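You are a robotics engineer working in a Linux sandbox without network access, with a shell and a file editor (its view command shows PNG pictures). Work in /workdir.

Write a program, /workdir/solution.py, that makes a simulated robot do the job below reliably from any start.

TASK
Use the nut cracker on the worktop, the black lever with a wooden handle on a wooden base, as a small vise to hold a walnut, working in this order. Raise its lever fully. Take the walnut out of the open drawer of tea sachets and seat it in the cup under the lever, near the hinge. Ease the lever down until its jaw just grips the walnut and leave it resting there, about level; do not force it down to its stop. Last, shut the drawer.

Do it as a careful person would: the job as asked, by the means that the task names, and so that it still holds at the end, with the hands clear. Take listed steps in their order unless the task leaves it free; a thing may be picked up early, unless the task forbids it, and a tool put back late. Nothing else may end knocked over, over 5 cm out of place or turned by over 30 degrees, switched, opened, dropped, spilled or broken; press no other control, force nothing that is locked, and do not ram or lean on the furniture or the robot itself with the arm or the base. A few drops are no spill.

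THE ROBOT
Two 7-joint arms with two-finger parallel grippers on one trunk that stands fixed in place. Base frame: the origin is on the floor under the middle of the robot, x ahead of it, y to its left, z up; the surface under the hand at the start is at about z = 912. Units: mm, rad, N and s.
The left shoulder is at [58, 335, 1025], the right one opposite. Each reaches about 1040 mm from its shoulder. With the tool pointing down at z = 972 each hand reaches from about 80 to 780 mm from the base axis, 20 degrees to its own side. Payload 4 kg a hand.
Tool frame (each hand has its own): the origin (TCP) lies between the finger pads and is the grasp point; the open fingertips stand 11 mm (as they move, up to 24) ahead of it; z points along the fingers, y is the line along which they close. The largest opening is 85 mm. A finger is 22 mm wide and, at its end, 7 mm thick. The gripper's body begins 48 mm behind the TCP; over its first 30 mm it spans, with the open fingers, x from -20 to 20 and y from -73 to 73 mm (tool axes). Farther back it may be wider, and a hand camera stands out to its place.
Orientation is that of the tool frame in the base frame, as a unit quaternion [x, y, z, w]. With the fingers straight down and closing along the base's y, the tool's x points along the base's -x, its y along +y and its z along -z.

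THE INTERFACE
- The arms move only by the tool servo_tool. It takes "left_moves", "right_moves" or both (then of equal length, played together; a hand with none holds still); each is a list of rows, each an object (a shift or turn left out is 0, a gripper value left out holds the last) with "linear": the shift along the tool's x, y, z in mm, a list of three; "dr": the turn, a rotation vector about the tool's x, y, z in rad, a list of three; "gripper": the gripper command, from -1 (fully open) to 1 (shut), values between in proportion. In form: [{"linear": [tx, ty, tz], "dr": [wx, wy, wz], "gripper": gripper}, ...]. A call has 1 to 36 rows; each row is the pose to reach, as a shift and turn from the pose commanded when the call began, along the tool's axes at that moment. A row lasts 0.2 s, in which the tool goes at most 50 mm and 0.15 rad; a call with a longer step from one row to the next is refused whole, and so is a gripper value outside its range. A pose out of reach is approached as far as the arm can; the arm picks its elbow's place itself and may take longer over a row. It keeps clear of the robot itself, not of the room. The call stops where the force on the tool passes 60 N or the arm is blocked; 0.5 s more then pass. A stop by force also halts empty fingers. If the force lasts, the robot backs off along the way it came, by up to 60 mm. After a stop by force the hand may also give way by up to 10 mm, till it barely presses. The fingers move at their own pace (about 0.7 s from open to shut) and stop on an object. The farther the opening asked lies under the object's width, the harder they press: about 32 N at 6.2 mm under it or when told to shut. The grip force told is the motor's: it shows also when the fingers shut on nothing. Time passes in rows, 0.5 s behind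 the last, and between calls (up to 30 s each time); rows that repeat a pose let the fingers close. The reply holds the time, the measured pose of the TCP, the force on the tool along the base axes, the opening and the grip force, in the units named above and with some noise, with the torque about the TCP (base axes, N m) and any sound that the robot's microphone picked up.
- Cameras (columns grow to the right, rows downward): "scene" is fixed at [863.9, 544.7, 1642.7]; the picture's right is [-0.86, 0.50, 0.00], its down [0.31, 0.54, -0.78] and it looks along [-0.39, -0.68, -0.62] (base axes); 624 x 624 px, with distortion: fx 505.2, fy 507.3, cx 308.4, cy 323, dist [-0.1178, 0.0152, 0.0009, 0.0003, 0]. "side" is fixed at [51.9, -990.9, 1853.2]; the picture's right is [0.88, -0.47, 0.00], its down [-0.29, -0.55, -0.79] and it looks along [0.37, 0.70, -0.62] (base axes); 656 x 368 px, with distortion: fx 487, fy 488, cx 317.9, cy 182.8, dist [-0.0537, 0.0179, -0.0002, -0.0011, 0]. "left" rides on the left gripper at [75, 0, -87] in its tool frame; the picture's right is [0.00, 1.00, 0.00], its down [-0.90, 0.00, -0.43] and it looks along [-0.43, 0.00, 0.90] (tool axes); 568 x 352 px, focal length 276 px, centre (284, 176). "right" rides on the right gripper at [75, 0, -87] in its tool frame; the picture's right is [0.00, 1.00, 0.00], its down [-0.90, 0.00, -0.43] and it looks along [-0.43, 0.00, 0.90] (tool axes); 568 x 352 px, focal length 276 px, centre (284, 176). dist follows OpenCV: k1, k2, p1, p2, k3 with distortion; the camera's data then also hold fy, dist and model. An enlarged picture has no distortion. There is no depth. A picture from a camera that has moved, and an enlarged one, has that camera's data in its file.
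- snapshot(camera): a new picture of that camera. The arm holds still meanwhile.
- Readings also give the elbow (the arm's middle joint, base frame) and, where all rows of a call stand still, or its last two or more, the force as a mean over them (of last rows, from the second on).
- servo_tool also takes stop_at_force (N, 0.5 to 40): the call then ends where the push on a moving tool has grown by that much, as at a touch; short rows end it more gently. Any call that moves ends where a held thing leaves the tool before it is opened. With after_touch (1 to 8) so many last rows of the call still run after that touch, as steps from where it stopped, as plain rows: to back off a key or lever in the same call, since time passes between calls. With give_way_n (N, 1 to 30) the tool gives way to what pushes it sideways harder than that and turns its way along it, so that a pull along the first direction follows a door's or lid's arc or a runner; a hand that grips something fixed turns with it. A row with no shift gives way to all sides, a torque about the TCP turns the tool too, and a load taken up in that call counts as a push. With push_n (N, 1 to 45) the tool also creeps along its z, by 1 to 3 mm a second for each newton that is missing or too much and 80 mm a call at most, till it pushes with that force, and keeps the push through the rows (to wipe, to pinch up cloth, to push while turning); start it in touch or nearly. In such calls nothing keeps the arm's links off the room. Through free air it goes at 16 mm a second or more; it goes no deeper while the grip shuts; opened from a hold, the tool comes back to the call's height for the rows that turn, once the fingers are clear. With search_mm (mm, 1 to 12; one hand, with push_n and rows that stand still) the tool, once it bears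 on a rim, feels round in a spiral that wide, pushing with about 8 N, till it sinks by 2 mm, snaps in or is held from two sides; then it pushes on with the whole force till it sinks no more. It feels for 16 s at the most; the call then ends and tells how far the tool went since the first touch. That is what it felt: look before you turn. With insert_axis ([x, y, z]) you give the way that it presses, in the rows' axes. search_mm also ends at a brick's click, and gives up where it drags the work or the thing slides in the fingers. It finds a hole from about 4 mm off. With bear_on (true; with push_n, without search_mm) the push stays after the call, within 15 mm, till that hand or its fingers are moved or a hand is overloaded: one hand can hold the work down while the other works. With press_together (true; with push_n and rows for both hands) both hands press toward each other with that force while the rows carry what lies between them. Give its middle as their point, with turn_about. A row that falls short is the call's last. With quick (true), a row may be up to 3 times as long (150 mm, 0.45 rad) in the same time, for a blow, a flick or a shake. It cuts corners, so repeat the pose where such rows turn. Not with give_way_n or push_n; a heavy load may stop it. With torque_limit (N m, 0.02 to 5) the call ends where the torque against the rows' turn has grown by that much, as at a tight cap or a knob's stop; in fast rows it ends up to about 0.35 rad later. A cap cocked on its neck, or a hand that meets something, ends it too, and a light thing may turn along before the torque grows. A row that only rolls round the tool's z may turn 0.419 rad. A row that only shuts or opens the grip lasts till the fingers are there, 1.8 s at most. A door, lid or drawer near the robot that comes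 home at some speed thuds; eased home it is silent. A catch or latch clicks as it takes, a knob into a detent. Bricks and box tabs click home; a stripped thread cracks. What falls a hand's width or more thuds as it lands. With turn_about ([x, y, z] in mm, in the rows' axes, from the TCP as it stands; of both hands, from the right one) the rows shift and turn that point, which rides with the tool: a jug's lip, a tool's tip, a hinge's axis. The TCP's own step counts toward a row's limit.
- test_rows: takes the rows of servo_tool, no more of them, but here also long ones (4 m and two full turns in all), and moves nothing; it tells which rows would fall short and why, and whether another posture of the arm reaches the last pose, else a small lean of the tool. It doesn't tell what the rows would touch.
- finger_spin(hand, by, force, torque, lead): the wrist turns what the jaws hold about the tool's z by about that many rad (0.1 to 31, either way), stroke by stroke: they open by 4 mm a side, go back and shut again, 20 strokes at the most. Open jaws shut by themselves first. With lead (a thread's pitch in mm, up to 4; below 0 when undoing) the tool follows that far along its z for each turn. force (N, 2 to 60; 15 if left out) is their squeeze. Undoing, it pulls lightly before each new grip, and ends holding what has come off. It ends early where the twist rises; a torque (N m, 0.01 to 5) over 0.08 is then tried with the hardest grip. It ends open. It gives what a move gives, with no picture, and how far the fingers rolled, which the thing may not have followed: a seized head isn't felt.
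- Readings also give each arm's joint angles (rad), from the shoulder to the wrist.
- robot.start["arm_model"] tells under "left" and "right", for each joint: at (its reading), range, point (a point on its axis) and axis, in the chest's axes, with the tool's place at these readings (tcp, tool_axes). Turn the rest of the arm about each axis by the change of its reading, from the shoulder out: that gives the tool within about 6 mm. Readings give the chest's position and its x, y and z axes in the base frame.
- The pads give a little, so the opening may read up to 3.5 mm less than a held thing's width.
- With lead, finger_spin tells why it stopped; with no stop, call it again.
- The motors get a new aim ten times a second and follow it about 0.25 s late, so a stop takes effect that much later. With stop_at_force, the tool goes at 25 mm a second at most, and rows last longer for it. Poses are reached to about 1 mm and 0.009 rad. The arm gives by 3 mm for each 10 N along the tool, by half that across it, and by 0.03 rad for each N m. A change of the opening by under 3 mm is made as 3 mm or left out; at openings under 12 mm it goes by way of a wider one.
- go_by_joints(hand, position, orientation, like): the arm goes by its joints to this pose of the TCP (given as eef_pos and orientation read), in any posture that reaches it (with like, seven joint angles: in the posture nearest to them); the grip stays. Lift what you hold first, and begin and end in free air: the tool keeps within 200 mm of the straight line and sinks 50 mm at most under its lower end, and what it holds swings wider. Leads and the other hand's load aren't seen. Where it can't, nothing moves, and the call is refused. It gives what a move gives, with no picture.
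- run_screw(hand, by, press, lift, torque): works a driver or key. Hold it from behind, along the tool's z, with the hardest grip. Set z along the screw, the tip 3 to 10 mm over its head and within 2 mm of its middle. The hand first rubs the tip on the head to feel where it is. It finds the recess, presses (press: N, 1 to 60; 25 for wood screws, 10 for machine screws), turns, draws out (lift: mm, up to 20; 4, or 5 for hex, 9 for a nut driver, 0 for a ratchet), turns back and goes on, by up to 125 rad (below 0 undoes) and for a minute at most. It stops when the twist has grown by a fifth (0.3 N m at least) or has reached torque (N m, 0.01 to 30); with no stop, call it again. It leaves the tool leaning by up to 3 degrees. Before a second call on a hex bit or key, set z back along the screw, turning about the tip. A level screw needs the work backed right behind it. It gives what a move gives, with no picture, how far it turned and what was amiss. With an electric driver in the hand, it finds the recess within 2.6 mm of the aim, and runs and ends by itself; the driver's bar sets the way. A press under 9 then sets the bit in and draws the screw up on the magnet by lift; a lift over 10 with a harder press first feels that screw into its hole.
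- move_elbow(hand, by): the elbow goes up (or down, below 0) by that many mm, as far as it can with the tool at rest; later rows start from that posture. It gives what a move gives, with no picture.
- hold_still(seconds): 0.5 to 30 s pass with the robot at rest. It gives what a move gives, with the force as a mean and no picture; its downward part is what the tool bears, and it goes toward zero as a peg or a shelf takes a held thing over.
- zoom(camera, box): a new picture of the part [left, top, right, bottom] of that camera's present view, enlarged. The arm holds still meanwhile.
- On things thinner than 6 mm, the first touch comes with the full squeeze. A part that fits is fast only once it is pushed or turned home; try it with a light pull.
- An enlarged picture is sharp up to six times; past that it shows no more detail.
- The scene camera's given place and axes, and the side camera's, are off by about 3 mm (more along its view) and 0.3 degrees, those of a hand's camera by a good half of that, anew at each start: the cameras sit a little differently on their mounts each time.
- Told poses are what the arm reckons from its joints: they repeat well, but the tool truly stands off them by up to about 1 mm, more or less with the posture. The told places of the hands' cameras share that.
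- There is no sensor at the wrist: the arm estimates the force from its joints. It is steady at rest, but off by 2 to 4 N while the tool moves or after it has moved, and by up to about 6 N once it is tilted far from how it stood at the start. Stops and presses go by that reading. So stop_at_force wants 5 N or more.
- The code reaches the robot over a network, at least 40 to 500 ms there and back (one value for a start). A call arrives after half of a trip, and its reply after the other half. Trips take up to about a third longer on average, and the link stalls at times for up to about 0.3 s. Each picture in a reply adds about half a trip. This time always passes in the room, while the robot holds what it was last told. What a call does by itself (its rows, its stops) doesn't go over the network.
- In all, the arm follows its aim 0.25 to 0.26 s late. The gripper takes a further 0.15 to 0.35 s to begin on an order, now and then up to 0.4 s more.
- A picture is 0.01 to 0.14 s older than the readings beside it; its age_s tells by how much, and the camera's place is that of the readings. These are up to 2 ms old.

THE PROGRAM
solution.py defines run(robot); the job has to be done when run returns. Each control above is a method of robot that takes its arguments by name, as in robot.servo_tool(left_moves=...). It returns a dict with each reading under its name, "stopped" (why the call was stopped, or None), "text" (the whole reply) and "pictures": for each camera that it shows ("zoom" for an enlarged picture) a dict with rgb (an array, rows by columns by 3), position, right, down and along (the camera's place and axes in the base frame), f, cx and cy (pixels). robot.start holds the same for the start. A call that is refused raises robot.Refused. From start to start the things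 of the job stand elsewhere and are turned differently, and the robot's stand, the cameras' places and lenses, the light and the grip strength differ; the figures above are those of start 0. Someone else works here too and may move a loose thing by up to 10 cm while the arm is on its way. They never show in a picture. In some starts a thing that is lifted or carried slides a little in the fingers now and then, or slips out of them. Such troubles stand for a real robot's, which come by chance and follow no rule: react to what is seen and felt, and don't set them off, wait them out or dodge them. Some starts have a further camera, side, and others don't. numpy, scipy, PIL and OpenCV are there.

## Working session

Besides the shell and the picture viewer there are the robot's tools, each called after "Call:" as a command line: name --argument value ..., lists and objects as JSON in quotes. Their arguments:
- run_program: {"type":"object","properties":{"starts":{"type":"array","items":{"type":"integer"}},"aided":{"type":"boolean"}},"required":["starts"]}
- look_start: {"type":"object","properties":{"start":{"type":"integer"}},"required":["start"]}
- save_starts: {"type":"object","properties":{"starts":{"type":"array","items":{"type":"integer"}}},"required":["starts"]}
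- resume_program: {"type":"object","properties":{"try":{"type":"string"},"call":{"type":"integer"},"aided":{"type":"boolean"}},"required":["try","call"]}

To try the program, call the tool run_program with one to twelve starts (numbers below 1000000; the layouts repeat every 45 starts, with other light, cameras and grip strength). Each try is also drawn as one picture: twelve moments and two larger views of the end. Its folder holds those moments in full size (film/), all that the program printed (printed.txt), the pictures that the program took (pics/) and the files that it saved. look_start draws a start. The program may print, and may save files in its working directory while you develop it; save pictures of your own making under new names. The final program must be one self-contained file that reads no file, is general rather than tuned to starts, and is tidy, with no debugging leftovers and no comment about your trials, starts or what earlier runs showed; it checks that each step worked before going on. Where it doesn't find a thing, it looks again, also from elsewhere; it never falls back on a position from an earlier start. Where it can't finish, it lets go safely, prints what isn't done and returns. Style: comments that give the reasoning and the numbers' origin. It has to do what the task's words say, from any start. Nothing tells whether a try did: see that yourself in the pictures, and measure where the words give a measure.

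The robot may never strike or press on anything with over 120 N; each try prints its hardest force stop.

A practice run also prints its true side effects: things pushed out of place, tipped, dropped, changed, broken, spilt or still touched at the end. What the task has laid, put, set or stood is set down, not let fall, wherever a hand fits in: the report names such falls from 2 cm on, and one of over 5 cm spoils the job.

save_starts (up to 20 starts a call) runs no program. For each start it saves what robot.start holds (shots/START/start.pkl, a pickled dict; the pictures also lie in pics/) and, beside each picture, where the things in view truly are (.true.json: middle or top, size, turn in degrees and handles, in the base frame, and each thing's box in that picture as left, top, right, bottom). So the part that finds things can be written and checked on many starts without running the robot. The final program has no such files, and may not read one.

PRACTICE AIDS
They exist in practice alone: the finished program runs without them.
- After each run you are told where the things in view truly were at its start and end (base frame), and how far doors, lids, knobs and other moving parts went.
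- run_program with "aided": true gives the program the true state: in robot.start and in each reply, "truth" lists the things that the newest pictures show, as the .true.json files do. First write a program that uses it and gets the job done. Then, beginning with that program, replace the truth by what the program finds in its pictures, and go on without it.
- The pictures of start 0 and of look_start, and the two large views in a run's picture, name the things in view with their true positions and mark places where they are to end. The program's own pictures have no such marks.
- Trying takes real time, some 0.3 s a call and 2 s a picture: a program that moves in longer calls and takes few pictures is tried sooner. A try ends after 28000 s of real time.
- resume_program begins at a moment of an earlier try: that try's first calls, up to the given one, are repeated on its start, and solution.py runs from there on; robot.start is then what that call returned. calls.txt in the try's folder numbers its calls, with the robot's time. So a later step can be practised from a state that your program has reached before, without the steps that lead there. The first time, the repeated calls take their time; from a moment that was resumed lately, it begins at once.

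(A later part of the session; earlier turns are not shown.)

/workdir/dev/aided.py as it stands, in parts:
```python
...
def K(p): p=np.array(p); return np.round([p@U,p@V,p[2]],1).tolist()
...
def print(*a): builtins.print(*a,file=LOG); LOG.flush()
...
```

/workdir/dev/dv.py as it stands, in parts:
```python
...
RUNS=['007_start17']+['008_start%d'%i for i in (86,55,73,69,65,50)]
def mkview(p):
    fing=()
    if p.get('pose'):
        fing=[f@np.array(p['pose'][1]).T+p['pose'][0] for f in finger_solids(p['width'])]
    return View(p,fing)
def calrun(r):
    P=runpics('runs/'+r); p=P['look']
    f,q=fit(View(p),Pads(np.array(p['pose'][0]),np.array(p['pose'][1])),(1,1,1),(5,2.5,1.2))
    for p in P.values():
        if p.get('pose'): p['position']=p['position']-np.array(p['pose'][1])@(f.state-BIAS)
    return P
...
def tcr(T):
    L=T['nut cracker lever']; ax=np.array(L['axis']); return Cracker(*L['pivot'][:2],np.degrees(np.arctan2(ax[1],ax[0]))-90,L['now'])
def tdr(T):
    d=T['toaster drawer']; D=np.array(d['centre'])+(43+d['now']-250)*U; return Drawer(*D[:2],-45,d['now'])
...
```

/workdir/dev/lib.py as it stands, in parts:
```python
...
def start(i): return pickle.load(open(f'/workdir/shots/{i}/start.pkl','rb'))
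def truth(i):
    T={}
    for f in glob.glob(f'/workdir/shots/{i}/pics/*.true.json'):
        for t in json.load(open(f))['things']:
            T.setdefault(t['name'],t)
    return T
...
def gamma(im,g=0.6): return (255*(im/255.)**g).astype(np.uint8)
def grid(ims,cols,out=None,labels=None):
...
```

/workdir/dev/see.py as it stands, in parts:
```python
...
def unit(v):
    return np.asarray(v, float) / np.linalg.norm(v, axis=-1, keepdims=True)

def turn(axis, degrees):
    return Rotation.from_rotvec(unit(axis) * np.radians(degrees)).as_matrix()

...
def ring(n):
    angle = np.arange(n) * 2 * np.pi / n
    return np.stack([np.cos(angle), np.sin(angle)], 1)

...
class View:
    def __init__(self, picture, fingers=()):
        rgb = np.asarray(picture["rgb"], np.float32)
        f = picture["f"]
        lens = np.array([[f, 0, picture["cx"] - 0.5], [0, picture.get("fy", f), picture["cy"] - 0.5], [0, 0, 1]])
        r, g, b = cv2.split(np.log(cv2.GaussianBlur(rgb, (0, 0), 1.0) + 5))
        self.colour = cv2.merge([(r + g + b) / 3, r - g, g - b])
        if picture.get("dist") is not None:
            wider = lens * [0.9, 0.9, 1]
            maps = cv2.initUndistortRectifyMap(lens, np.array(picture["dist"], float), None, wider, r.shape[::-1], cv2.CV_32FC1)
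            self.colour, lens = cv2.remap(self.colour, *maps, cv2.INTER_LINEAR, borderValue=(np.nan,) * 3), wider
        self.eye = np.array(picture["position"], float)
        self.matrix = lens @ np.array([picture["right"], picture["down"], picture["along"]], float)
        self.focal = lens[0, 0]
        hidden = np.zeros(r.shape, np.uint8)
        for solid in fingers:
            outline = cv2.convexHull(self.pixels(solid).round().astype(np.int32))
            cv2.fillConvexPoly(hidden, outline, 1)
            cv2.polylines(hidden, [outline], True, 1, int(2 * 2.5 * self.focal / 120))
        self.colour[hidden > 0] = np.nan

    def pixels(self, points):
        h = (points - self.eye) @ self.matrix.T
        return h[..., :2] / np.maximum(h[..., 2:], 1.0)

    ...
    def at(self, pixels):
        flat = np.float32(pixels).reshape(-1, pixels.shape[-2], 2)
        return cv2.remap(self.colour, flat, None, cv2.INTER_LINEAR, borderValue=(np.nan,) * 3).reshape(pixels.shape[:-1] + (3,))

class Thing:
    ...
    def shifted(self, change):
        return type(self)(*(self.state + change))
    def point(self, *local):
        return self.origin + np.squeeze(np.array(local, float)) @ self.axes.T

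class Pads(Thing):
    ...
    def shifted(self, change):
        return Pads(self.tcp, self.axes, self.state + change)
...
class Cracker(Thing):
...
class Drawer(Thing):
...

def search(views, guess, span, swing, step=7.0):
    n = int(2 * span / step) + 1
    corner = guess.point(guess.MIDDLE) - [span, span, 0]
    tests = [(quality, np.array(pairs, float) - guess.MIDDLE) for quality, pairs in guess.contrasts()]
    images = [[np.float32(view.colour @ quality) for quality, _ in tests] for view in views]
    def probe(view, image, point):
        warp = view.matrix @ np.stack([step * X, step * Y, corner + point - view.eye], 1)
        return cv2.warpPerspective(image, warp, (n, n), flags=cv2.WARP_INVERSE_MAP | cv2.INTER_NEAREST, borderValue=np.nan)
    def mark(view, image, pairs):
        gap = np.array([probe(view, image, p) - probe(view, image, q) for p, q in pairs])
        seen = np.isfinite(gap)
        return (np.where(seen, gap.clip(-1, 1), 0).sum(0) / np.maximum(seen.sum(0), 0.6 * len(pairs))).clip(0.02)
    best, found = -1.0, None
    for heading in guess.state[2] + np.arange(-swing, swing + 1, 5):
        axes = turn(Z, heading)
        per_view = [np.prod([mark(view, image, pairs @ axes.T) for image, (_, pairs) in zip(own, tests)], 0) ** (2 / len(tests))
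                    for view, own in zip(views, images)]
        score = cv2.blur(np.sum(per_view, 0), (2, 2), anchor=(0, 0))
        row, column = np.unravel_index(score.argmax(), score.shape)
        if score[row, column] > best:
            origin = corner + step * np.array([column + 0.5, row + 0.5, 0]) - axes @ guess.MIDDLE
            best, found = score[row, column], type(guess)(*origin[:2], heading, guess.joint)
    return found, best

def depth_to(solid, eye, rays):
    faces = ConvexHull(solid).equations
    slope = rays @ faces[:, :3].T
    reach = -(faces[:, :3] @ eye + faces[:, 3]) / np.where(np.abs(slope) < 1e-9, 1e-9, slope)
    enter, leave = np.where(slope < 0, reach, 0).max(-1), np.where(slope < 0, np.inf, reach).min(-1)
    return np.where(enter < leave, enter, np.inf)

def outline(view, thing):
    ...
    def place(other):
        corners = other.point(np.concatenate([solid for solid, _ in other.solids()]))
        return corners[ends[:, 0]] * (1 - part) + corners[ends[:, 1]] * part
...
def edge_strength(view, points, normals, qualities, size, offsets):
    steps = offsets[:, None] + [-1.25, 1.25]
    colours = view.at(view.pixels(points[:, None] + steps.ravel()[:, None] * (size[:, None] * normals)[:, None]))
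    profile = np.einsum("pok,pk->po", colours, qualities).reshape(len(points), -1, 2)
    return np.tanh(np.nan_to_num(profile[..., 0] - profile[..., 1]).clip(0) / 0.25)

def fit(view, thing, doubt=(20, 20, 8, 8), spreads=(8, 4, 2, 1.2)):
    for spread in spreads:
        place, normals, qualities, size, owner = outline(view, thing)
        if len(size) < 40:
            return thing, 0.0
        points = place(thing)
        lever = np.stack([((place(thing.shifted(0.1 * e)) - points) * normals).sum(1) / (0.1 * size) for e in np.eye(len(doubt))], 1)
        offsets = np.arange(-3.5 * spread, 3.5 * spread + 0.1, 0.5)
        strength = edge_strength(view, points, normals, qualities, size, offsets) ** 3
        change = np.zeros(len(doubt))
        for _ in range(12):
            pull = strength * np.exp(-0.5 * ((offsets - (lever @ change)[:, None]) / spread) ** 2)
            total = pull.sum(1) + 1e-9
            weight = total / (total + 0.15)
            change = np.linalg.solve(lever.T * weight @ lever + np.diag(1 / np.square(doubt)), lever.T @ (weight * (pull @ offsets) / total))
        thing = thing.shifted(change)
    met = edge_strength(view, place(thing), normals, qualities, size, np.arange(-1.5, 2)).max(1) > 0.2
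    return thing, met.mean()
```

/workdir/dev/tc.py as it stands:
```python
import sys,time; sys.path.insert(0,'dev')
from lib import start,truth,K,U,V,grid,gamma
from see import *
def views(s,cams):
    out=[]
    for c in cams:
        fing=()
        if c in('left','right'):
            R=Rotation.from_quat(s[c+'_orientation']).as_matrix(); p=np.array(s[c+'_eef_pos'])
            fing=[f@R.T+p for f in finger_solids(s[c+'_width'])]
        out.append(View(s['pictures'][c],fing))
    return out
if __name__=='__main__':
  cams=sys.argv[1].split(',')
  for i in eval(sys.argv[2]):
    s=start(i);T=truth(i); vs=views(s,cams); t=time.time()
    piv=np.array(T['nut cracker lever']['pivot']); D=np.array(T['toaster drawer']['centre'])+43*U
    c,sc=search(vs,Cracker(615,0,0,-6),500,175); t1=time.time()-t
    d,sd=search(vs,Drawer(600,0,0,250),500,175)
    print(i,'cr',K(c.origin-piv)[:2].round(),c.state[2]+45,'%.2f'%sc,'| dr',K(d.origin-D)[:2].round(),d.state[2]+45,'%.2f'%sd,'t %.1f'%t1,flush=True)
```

```bash
cd /workdir; python3 - <<'E'
s=open('dev/see.py').read()
i=s.index("    best, found = -1.0, None"); j=s.index("def depth_to")
s=s[:i]+'''    headings, scores = guess.state[2] + np.arange(-swing, swing + 1, 5), []
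    for heading in headings:
        axes = turn(Z, heading)
        per_view = [np.prod([mark(view, image, pairs @ axes.T) for image, (_, pairs) in zip(own, tests)], 0) ** (2 / len(tests))
                    for view, own in zip(views, images)]
        scores.append(cv2.GaussianBlur(np.sum(per_view, 0), (0, 0), 0.8))
    scores = np.array(scores)
    found = []
    for _ in range(6):
        k, row, column = np.unravel_index(scores.argmax(), scores.shape)
        origin = corner + step * np.array([column, row, 0]) - turn(Z, headings[k]) @ guess.MIDDLE
        found.append((type(guess)(*origin[:2], headings[k], guess.joint), scores[k, row, column]))
        scores[np.abs(headings - headings[k]) <= 20, max(row - 5, 0):row + 6, max(column - 5, 0):column + 6] = 0
    return found

'''+s[j:]
s=s.replace("""    met = edge_strength(view, place(thing), normals, qualities, size, np.arange(-1.5, 2)).max(1) > 0.2
    return thing, met.mean()""","""    met = edge_strength(view, place(thing), normals, qualities, size, np.arange(-1, 1.1, 0.5)).max(1)
    return thing, (met / 0.6).clip(0, 1).mean()""")
open('dev/see.py','w').write(s)
E
cat > dev/t3.py <<'E'
from tc import *
cams=sys.argv[1].split(',')
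for i in eval(sys.argv[2]):
    s=start(i);T=truth(i); vs=views(s,cams); t=time.time()
    piv=np.array(T['nut cracker lever']['pivot']); D=np.array(T['toaster drawer']['centre'])+43*U
    line='%2d '%i
    for g,o in((Cracker(615,0,0,-6),piv),(Drawer(600,0,0,250),D)):
        good=[];bad=[]
        for n,(c,sc) in enumerate(search(vs,g,500,175)):
            F=[fit(v,c,(20,20,8,0.01)) for v in vs]
            for cam,(f,q) in zip(cams,F):
                e=np.linalg.norm((f.origin-o)[:2]); ea=abs((f.state[2]+45+180)%360-180)
                (good if e<15 and ea<4 else bad).append((round(q,2),cam[:2],n,round(float(sc),2),round(e),len(outline(vs[cams.index(cam)],f)[3])))
        line+=' good %s bad %s |'%(max(good) if good else None,max(bad))
    print(line.replace('np.float64','').replace('np.float32',''),'%.1f'%(time.time()-t),flush=True)
E
(python3 dev/t3.py scene,right,left "range(0,23)" > /tmp/a.txt & python3 dev/t3.py scene,right,left "range(23,45)" > /tmp/b.txt; wait); cat /tmp/a.txt /tmp/b.txt | tr -d "()',"
```

```text
 0  good 0.9 ri 2 0.74 4 211 bad 0.54 sc 3 0.59 70 74 | good 0.99 le 1 0.63 3 298 bad 0.61 sc 0 1.96 33 256 | 4.7
 1  good None bad 0.59 sc 2 0.48 421 111 | good 0.88 le 4 0.26 6 172 bad 0.59 sc 0 1.03 19 259 | 4.4
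 2  good None bad 0.48 sc 3 0.47 346 89 | good 0.91 le 5 0.23 1 172 bad 0.66 ri 1 0.35 21 94 | 4.4
 3  good 0.91 sc 0 0.68 6 46 bad 0.63 ri 2 0.44 77 69 | good 0.88 le 2 0.18 4 172 bad 0.35 ri 3 0.16 29 161 | 4.4
 4  good 0.88 sc 0 0.97 2 79 bad 0.48 ri 5 0.44 470 109 | good 0.97 le 5 0.22 6 273 bad 0.55 ri 5 0.22 16 171 | 4.4
 5  good 0.91 ri 1 0.64 3 160 bad 0.55 ri 2 0.62 86 197 | good 0.87 le 4 0.18 7 177 bad 0.4 ri 2 0.2 77 120 | 4.6
 6  good 0.92 ri 1 0.62 7 179 bad 0.66 sc 1 0.62 20 84 | good 0.92 le 5 0.22 3 173 bad 0.6 le 4 0.22 61 153 | 4.7
 7  good 0.92 ri 1 0.7 5 183 bad 0.58 ri 3 0.53 61 185 | good 0.98 le 3 0.3 4 265 bad 0.53 le 5 0.23 123 199 | 4.1
 8  good 0.89 ri 1 0.8 6 217 bad 0.58 sc 3 0.57 64 71 | good 0.88 le 5 0.23 3 176 bad 0.57 sc 0 1.23 33 254 | 3.9
 9  good 0.94 ri 3 0.54 2 186 bad 0.65 ri 1 0.73 31 186 | good 0.92 le 5 0.18 2 169 bad 0.55 sc 2 0.24 43 221 | 4.5
10  good 0.92 ri 0 1.11 2 169 bad 0.69 ri 5 0.41 227 192 | good 0.89 le 4 0.19 4 179 bad 0.84 le 5 0.19 22 194 | 4.4
11  good 0.88 ri 1 0.78 2 189 bad 0.73 le 5 0.48 444 103 | good 0.87 le 5 0.22 6 178 bad 0.31 ri 5 0.22 66 138 | 4.6
12  good 0.88 ri 0 1.07 4 190 bad 0.81 sc 1 0.82 18 82 | good 0.88 le 2 0.31 3 190 bad 0.7 le 5 0.24 16 171 | 4.7
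13  good 0.92 ri 0 1.16 1 192 bad 0.53 sc 4 0.5 650 121 | good 0.9 le 2 0.29 8 182 bad 0.63 le 5 0.21 114 99 | 4.7
14  good 0.84 ri 1 0.54 3 139 bad 0.56 sc 4 0.44 644 124 | good 0.94 le 3 0.19 1 175 bad 0.91 le 4 0.17 20 189 | 4.7
15  good 0.9 ri 1 0.65 7 218 bad 0.61 ri 5 0.43 627 42 | good 0.93 le 1 0.34 3 172 bad 0.79 ri 2 0.29 158 87 | 4.5
16  good 0.9 ri 1 0.65 3 133 bad 0.76 le 5 0.41 555 106 | good 0.89 le 5 0.19 6 180 bad 0.4 sc 5 0.19 76 239 | 3.8
17  good 0.94 ri 4 0.5 4 179 bad 0.71 ri 5 0.5 226 185 | good 0.89 le 5 0.26 6 179 bad 0.39 ri 5 0.26 65 134 | 4.3
18  good 0.89 ri 3 0.49 1 154 bad 0.55 sc 4 0.47 524 111 | good 0.92 le 5 0.2 5 173 bad 0.57 le 3 0.2 115 97 | 4.4
19  good 0.9 ri 0 0.72 1 99 bad 0.74 le 4 0.4 413 97 | good 0.9 le 3 0.24 4 170 bad 0.41 ri 3 0.24 91 85 | 4.2
20  good 0.87 ri 0 1.23 2 198 bad 0.55 ri 2 0.59 51 210 | good 0.88 le 5 0.22 9 171 bad 0.47 ri 4 0.24 71 161 | 4.5
21  good 0.91 ri 0 0.98 6 188 bad 0.67 ri 2 0.56 114 116 | good 0.98 le 1 0.33 1 267 bad 0.63 sc 1 0.33 42 266 | 4.5
22  good 0.88 ri 1 0.86 0 180 bad 0.57 ri 3 0.61 124 126 | good 0.84 le 4 0.27 7 173 bad 0.62 sc 2 0.35 32 215 | 4.1
23  good None bad 0.51 le 0 0.59 548 53 | good 0.88 le 3 0.23 3 172 bad 0.6 ri 3 0.23 24 96 | 4.8
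24  good 0.88 ri 1 0.65 6 172 bad 0.47 sc 3 0.58 106 71 | good 0.98 le 3 0.3 3 270 bad 0.58 sc 1 0.36 45 235 | 4.8
25  good 0.92 ri 2 0.8 5 176 bad 0.7 ri 0 1.05 40 191 | good 0.86 le 4 0.26 4 180 bad 0.63 ri 5 0.26 161 98 | 4.6
26  good 0.89 ri 0 0.76 3 167 bad 0.59 ri 2 0.51 73 197 | good 0.93 le 4 0.17 4 180 bad 0.85 le 5 0.15 22 192 | 4.7
27  good 0.94 ri 0 0.86 6 183 bad 0.61 ri 2 0.52 56 187 | good 0.88 le 3 0.28 7 191 bad 0.58 sc 1 0.3 38 202 | 4.6
28  good 0.95 ri 1 0.56 2 176 bad 0.73 le 3 0.51 376 92 | good 0.85 le 1 0.24 5 191 bad 0.64 le 3 0.21 119 102 | 4.7
29  good 0.91 ri 0 0.91 1 185 bad 0.83 sc 1 0.66 18 78 | good 0.98 le 4 0.28 2 266 bad 0.55 sc 4 0.28 36 239 | 4.8
30  good 0.91 ri 2 0.65 5 217 bad 0.53 sc 3 0.43 667 121 | good 0.91 le 3 0.34 3 174 bad 0.6 sc 2 0.35 33 258 | 3.8
31  good 0.92 ri 0 1.24 4 187 bad 0.78 le 3 0.48 441 102 | good 0.9 le 5 0.24 2 172 bad 0.82 le 4 0.24 21 187 | 3.9
32  good 0.87 sc 1 0.78 1 90 bad 0.6 ri 3 0.65 45 195 | good 0.93 le 5 0.21 2 169 bad 0.74 le 3 0.22 3 170 | 4.5
33  good 0.88 ri 0 0.53 4 118 bad 0.72 le 2 0.47 544 96 | good 0.89 le 5 0.21 3 168 bad 0.81 le 3 0.22 19 183 | 4.6
34  good 0.8 ri 0 0.91 12 178 bad 0.78 sc 2 0.57 15 77 | good 0.9 le 4 0.22 2 170 bad 0.59 ri 5 0.2 166 91 | 4.4
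35  good 0.88 ri 0 0.98 6 174 bad 0.56 ri 1 0.68 62 193 | good 0.98 le 2 0.26 5 265 bad 0.52 sc 0 1.09 48 227 | 4.6
36  good 0.87 ri 2 0.6 1 216 bad 0.72 sc 5 0.43 28 80 | good 0.89 le 1 0.36 2 170 bad 0.74 ri 4 0.22 157 88 | 4.6
37  good 0.91 sc 0 0.86 9 95 bad 0.62 ri 1 0.7 64 201 | good 0.98 le 3 0.27 0 264 bad 0.83 ri 2 0.34 289 65 | 4.7
38  good 0.81 sc 1 0.63 9 74 bad 0.82 ri 1 0.63 20 158 | good 0.87 le 4 0.23 4 189 bad 0.63 sc 1 0.3 35 233 | 4.2
39  good 0.89 ri 0 0.73 6 154 bad 0.82 sc 1 0.6 5 73 | good 0.99 le 2 0.38 2 297 bad 0.55 sc 0 1.75 44 231 | 4.0
40  good 0.9 ri 0 1.09 2 192 bad 0.71 sc 2 0.68 21 78 | good 1.0 le 4 0.4 1 297 bad 0.62 sc 0 2.22 27 256 | 4.5
41  good 0.89 sc 4 0.43 3 78 bad 0.84 ri 0 0.8 17 146 | good 0.86 le 1 0.33 3 174 bad 0.83 le 4 0.25 21 190 | 4.5
42  good 0.92 ri 0 1.1 6 183 bad 0.58 ri 2 0.68 115 122 | good 0.98 le 0 1.63 2 265 bad 0.66 ri 2 0.4 173 133 | 4.1
43  good 0.87 ri 1 0.52 6 117 bad 0.73 le 0 0.54 417 92 | good 0.84 le 4 0.2 0 170 bad 0.34 ri 2 0.23 61 81 | 4.4
44  good 0.89 ri 0 0.74 2 144 bad 0.7 ri 4 0.42 230 155 | good 0.93 le 5 0.17 7 194 bad 0.63 sc 1 0.26 35 209 | 4.4
```

```bash
cd /workdir; python3 - <<'E'
s=open('dev/see.py').read()
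s=s.replace("def search(views, guess, span, swing, step=7.0):","def search(views, guess, span, swing, allowed=None, step=7.0):")
s=s.replace("    scores = np.array(scores)\n","""    scores = np.array(scores)
    if allowed:
        scores *= allowed(corner + step * np.dstack([*np.meshgrid(range(n), range(n)), np.zeros((n, n))]))
""")
open('dev/see.py','w').write(s)
E
cat > dev/t3.py <<'E'
from tc import *
cams=sys.argv[1].split(',')
for i in eval(sys.argv[2]):
    s=start(i);T=truth(i); vs=views(s,cams); t=time.time()
    piv=np.array(T['nut cracker lever']['pivot']); D=np.array(T['toaster drawer']['centre'])+43*U
    line='%2d '%i
    ds=search(vs,Drawer(600,0,0,250),500,175); d=ds[0][0]
    cs=search(vs,Cracker(615,0,0,-6),500,175,lambda p:(p-d.origin)@d.rear>40)
    for L,o in((cs,piv),(ds,D)):
        err=[np.linalg.norm((f.origin-o)[:2]) for f,_ in L]; ea=[abs((f.state[2]+45+180)%360-180) for f,_ in L]
        bad=[sc for (f,sc),e,a in zip(L,err,ea) if e>130 or a>30]
        line+=' %.2f e%3.0f a%2.0f  bad %.2f |'%(L[0][1],err[0],ea[0],max(bad+[0]))
    print(line,flush=True)
E
(python3 dev/t3.py scene,right,left "range(0,23)" > /tmp/a.txt & python3 dev/t3.py scene,right,left "range(23,45)" > /tmp/b.txt; wait); paste /tmp/a.txt /tmp/b.txt
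```

```text
 0  1.15 e 10 a 5  bad 0.79 | 1.96 e  1 a 0  bad 0.44 |	23  0.33 e 19 a 5  bad 0.32 | 0.71 e  7 a 0  bad 0.24 |
 1  0.39 e352 a35  bad 0.39 | 1.03 e  1 a 0  bad 0.26 |	24  0.87 e 12 a 5  bad 0.39 | 1.45 e  9 a 0  bad 0.33 |
 2  0.36 e180 a65  bad 0.36 | 1.00 e  9 a 0  bad 0.24 |	25  1.05 e 37 a 0  bad 0.61 | 1.33 e  1 a 0  bad 0.27 |
 3  0.68 e 36 a 0  bad 0.44 | 0.63 e 11 a 0  bad 0.15 |	26  0.76 e  7 a 0  bad 0.33 | 0.86 e  8 a 0  bad 0.23 |
 4  0.97 e 11 a 0  bad 0.72 | 1.32 e  9 a 0  bad 0.29 |	27  0.86 e 16 a 5  bad 0.63 | 1.36 e  1 a 0  bad 0.25 |
 5  0.78 e 50 a 0  bad 0.61 | 1.29 e  7 a 0  bad 0.20 |	28  1.08 e 19 a 5  bad 0.50 | 1.41 e  1 a 0  bad 0.22 |
 6  0.88 e 14 a 5  bad 0.61 | 1.55 e  1 a 0  bad 0.26 |	29  0.91 e  8 a 0  bad 0.41 | 1.14 e  7 a 0  bad 0.29 |
 7  1.11 e 15 a 5  bad 0.57 | 1.63 e  1 a 0  bad 0.33 |	30  1.02 e  7 a 0  bad 0.66 | 1.53 e  1 a 0  bad 0.00 |
 8  1.23 e  9 a 0  bad 0.74 | 1.23 e  7 a 0  bad 0.26 |	31  1.24 e 11 a 0  bad 0.73 | 1.24 e  9 a 0  bad 0.34 |
 9  1.05 e  6 a 0  bad 0.64 | 0.87 e 11 a 0  bad 0.23 |	32  1.13 e 10 a 5  bad 0.67 | 1.41 e  7 a 0  bad 0.00 |
10  1.11 e  6 a 0  bad 0.60 | 1.14 e  9 a 0  bad 0.27 |	33  0.53 e  4 a 0  bad 0.46 | 1.46 e  9 a 0  bad 0.21 |
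11  1.20 e  3 a 5  bad 0.73 | 1.33 e  1 a 0  bad 0.23 |	34  0.91 e 10 a 0  bad 0.60 | 1.51 e  8 a 0  bad 0.27 |
12  1.07 e 15 a 5  bad 0.75 | 1.44 e  1 a 0  bad 0.33 |	35  0.98 e  5 a 0  bad 0.39 | 1.09 e  9 a 0  bad 0.39 |
13  1.16 e  5 a 0  bad 0.70 | 1.27 e  9 a 0  bad 0.00 |	36  1.15 e 16 a 0  bad 0.75 | 0.99 e  9 a 0  bad 0.24 |
14  0.54 e  6 a 0  bad 0.40 | 1.28 e  1 a 0  bad 0.00 |	37  0.86 e 10 a 0  bad 0.66 | 1.40 e  1 a 0  bad 0.34 |
15  1.21 e 13 a 5  bad 0.63 | 1.31 e  8 a 0  bad 0.29 |	38  0.79 e  5 a 5  bad 0.47 | 1.36 e  1 a 0  bad 0.23 |
16  0.72 e 64 a10  bad 0.48 | 1.40 e  1 a 0  bad 0.24 |	39  0.73 e  7 a 5  bad 0.54 | 1.75 e  1 a 0  bad 0.36 |
17  1.33 e  9 a 0  bad 0.55 | 0.82 e  1 a 0  bad 0.36 |	40  1.09 e 13 a 5  bad 0.76 | 2.22 e  1 a 0  bad 0.45 |
18  0.79 e 46 a 0  bad 0.63 | 1.34 e  1 a 0  bad 0.22 |	41  0.80 e 43 a 5  bad 0.54 | 1.47 e 11 a 0  bad 0.28 |
19  0.72 e  9 a 5  bad 0.34 | 0.96 e  7 a 0  bad 0.22 |	42  1.10 e  7 a 0  bad 0.68 | 1.63 e  1 a 0  bad 0.40 |
20  1.23 e  6 a 0  bad 0.69 | 1.13 e  9 a 0  bad 0.26 |	43  0.52 e 10 a 5  bad 0.37 | 0.65 e 28 a 5  bad 0.30 |
21  0.98 e  7 a 0  bad 0.56 | 1.18 e  9 a 0  bad 0.28 |	44  0.74 e 33 a 0  bad 0.42 | 1.23 e  1 a 0  bad 0.26 |
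22  0.95 e 11 a 5  bad 0.61 | 1.48 e  1 a 0  bad 0.25 |	
```

```bash
cd /workdir; python3 - <<'E'
s=open('dev/see.py').read()
i=s.index("        change = np.zeros(len(doubt))"); j=s.index("        thing = thing.shifted(change)")
s=s[:i]+"        change = settle(strength, offsets, lever, doubt, spread)\n"+s[j:]
s=s.replace("def fit(view",'''def settle(strength, offsets, lever, doubt, spread, change=None):
    change = np.zeros(len(doubt)) if change is None else change
    for _ in range(12):
        pull = strength * np.exp(-0.5 * ((offsets - (lever @ change)[:, None]) / spread) ** 2)
        total = pull.sum(1) + 1e-9
        weight = total / (total + 0.15)
        change = np.linalg.solve(lever.T * weight @ lever + np.diag(1 / np.square(doubt)), lever.T @ (weight * (pull @ offsets) / total))
    return change

def fit(view''')
s+='''
NUT = 16.0
SHELL = np.array([0.7, 0.09, 0.25])
def spokes(view, places, radii, count):
    ahead = unit(places - view.eye)
    across = unit(np.cross(ahead, view.matrix[1] - view.matrix[2] * (view.matrix[1] @ view.matrix[2])))
    disc = np.stack([across, np.cross(ahead, across)], -2)
    points = places[:, None, None] + radii[:, None] * (ring(count) @ disc)[:, :, None]
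    colours = view.at(view.pixels(points.reshape(len(places), -1, 3))).reshape(points.shape)
    return colours, disc

def mean_seen(values, axis, least):
    seen = np.isfinite(values)
    return np.where(seen, values, 0).sum(axis) / np.maximum(seen.sum(axis), least)

def find_walnut(view, places):
    colours, _ = spokes(view, places, np.array([4.0, 8.0, 11.5, 19.5, 22.0]), 16)
    own = mean_seen(colours[:, :, :2], (1, 2), 1)
    unlike = np.tanh(np.linalg.norm((colours - own[:, None, None]) / SHELL, axis=-1) / 1.5)
    inside = 1 - mean_seen(1 - unlike[:, :, :3], (1, 2), 36)
    outside = mean_seen(unlike[:, :, 3:], (1, 2), 16)
    hue = np.exp(-0.5 * (((own[:, 1:] - [0.53, 0.68]) / [0.2, 0.35]) ** 4).sum(1))
    score = (outside - inside) * hue
    k = score.argmax()
    offsets = np.arange(-8, 8.1, 0.5)
    colours, disc = spokes(view, places[k:k + 1], NUT + np.arange(-9, 9.1, 0.5), 48)
    unlike = np.tanh(np.linalg.norm((colours[0] - own[k]) / SHELL, axis=-1) / 2.5)
    strength = np.tanh(np.nan_to_num(unlike[:, 4:] - unlike[:, :-4]).clip(0) / 0.25) ** 3
    c, s = ring(48).T
    lever, change = np.stack([c, s, np.ones(48), c * c - s * s, 2 * c * s], 1), None
    for spread in (3, 2, 1.2):
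        change = settle(strength, offsets, lever, (3, 3, 0.4, 0.5, 0.5), spread, change)
    return places[k] + change[:2] @ disc[0], score[k], score, change
'''
open('dev/see.py','w').write(s)
E
cat > dev/tw.py <<'E'
from dv import *
import time
PP=[calrun(r) for r in RUNS]; ims=[]
for t in sys.argv[1].split(','):
    out=[]
    for P in PP:
        p=P[t]; v=mkview(p); T=p['truth']; W=np.array(T['walnut']['centre']); t0=time.time()
        if t in('drawer','drawerz','prewal','nearwal'):
            d=tdr(T); g=np.stack(np.meshgrid(np.arange(-190,60,3.),np.arange(-99,100,3.),[W[2]-912]),-1).reshape(-1,3); pl=d.point(g)
        elif t in('placed','side80b','side28','side0'):
            d=tcr(T); g=np.stack(np.meshgrid(np.arange(-200,60,3.),np.arange(-120,120,3.),[W[2]-912]),-1).reshape(-1,3); pl=d.point(g)
        else:
            R=np.array(p['pose'][1]); o=np.array(p['pose'][0]); g=np.array([[-1.5,y,18]+k*np.array([0.81,0,0.59]) for y in(-3,-1.5,0,1.5,3) for k in np.arange(-20,20,1.5)]); pl=o+g@R.T
        w,sc,S_,ch=find_walnut(v,pl); r=unit(w-v.eye); e=W-v.eye; e=(e@r)*r-e
        far=np.linalg.norm(np.cross(pl-W,unit(W-v.eye)),axis=1)>16
        out.append('%4.1f %4.1f r%4.1f %.2f/%.2f'%(*K(e)[:2],16+ch[2],sc,S_[far].max() if far.any() else 0))
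        c=v.pixels(W); rad=16*v.focal/np.linalg.norm(W-v.eye); M=np.array([[rad*2.2/100,0,c[0]-rad*2.2],[0,rad*2.2/100,c[1]-rad*2.2]])
        im=cv2.warpAffine(gamma(p['rgb'],0.6),M,(200,200),flags=cv2.WARP_INVERSE_MAP|cv2.INTER_CUBIC)
        _,disc=spokes(v,w[None],np.array([1.]),4); cc,ss=ring(48).T; rr=16+ch[2]+ch[3]*(cc*cc-ss*ss)+ch[4]*2*cc*ss
        for q in v.pixels(w+rr[:,None]*(ring(48)@disc[0])): cv2.circle(im,tuple(((q-M[:,2])/M[0,0]).round().astype(int)),1,(0,255,255),-1)
        ims.append(im)
    print('%-8s'%t,'|'.join(out))
print(time.time()-t0)
grid(ims,len(PP),'dev/o.png')
E
python3 dev/tw.py drawer,drawerz,prewal,nearwal,out,precup,over,placed,side80b
```

```text
drawer   -0.8 -0.5 r15.0 0.55/0.44|43.9 -129.1 r14.0 0.54/0.54| 2.7  0.3 r14.9 0.54/0.51|88.4 -41.9 r14.4 0.46/0.46|116.1 -17.4 r15.5 0.42/0.42| 0.0  0.5 r14.3 0.56/0.53|81.1 -115.3 r14.4 0.50/0.50
drawerz  -0.6 -0.4 r15.4 0.64/0.49|-150.4 -89.6 r15.2 0.57/0.57| 2.8 -0.3 r14.9 0.64/0.59|88.0 -43.1 r15.0 0.53/0.53|116.0 -44.1 r14.1 0.57/0.57| 0.2  0.3 r14.3 0.67/0.61|-113.5 -98.2 r15.4 0.57/0.57
prewal   -2.2 -0.2 r14.0 0.60/0.43|48.9 -9.9 r16.1 0.48/0.48| 3.0  0.8 r15.0 0.52/0.44|61.1 -64.7 r14.7 0.45/0.45|83.2 -32.4 r16.3 0.44/0.44| 1.1  0.6 r14.4 0.55/0.47|-1.2  0.1 r14.1 0.53/0.45
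nearwal  62.6 31.0 r15.9 0.48/0.48|43.9 -10.4 r15.8 0.39/0.39|80.2 -7.3 r14.9 0.43/0.43|48.0 35.6 r14.8 0.47/0.47|57.9 26.3 r15.3 0.56/0.56| 1.7  1.5 r14.7 0.53/0.41|-3.2 -2.0 r12.4 0.45/0.43
out      -0.1  0.2 r14.3 0.39/0.07|-0.8  2.9 r13.5 0.32/0.00| 1.2  0.4 r14.0 0.41/0.12| 6.3 -2.7 r14.6 0.50/-0.00|-9.1 -7.4 r13.9 0.22/0.06| 8.5  1.6 r14.1 0.34/0.00| 1.6  2.1 r14.2 0.43/0.20
precup   13.2  2.7 r15.2 0.38/0.38|10.1 -0.4 r13.6 0.48/0.35| 1.5 -0.5 r12.9 0.35/0.23| 3.7 -6.6 r14.8 0.38/0.16| 0.7  0.3 r12.3 0.44/0.35| 7.0 -5.8 r15.2 0.36/0.13|10.7 -7.3 r15.3 0.45/0.39
over      0.8 -1.7 r13.7 0.53/0.09| 5.0 -1.6 r12.3 0.42/0.09| 1.8 -7.0 r15.7 0.49/0.15| 3.6 -7.3 r15.2 0.43/0.05|-0.7 -0.4 r13.4 0.45/-0.00| 2.5 -7.4 r14.8 0.44/0.09|12.1 -5.7 r16.1 0.46/0.27
placed   -0.7 -3.6 r14.7 0.58/0.45|-1.2 -2.9 r14.9 0.67/0.52| 0.9 -4.5 r15.6 0.60/0.44|24.6 -27.7 r13.3 0.50/0.50| 1.7 -5.3 r15.1 0.62/0.50| 1.7 -1.8 r14.8 0.43/0.41| 1.4 -0.4 r16.0 0.67/0.45
side80b  -3.5  0.1 r15.7 0.64/0.49|-2.9 -0.3 r16.8 0.64/0.44|-23.7 -3.4 r15.9 0.39/0.39|-3.7 -1.0 r13.8 0.60/0.44| 2.1  0.3 r14.4 0.51/0.49| 0.8 -0.3 r16.2 0.48/0.38|-0.4  2.6 r15.9 0.64/0.49
0.06277728080749512
```

View /workdir/dev/o.png

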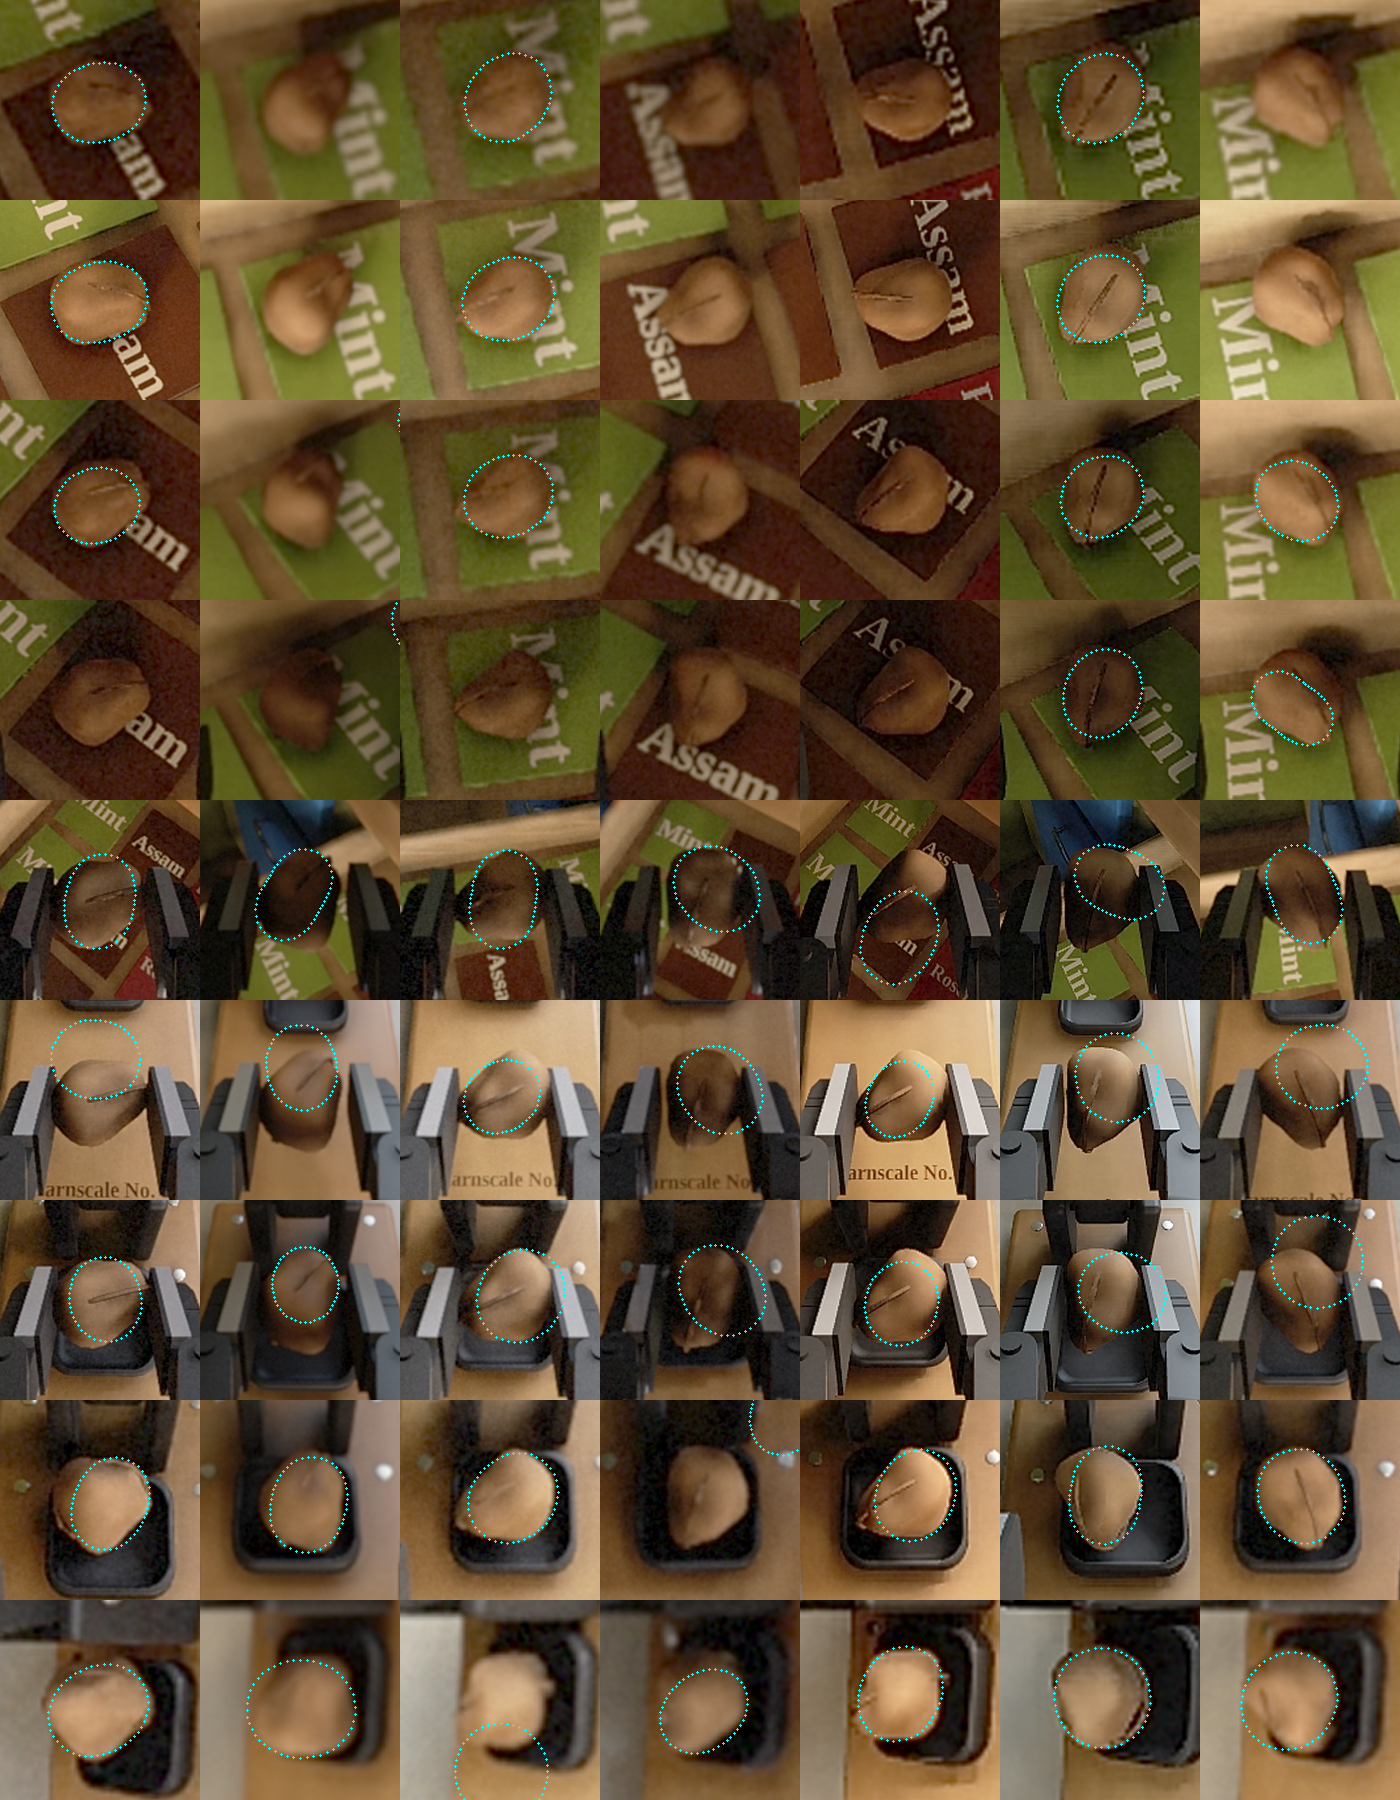

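```bash
cd /workdir; cat > dev/t3.py <<'E'
from dv import *
PP=[calrun(r) for r in RUNS]; rows=[]
for t in sys.argv[1].split(','):
    ims=[[],[],[]]
    for P in PP:
        p=P[t]; v=View(p); W=np.array(p['truth']['walnut']['centre'])
        c=v.pixels(W); rad=16*v.focal/np.linalg.norm(W-v.eye); M=np.array([[rad*2.2/70,0,c[0]-rad*2.2],[0,rad*2.2/70,c[1]-rad*2.2]])
        C=cv2.warpAffine(cv2.GaussianBlur(v.colour,(0,0),max(0.3,rad/25)),M,(140,140),flags=cv2.WARP_INVERSE_MAP|cv2.INTER_LINEAR)
        n=lambda x,a,b:cv2.applyColorMap((np.clip((x-a)/(b-a),0,1)*255).astype(np.uint8),cv2.COLORMAP_TURBO)[...,::-1]
        ims[0].append(n(C[...,1],0,1)); ims[1].append(n(C[...,2],0,1.4))
    rows+=ims[0]+ims[1]
grid(rows,14,'dev/o.png')
E
python3 dev/t3.py drawer,drawerz,prewal,nearwal,held,out,precup,over,placed,side80b
```

```text
(no output)
```

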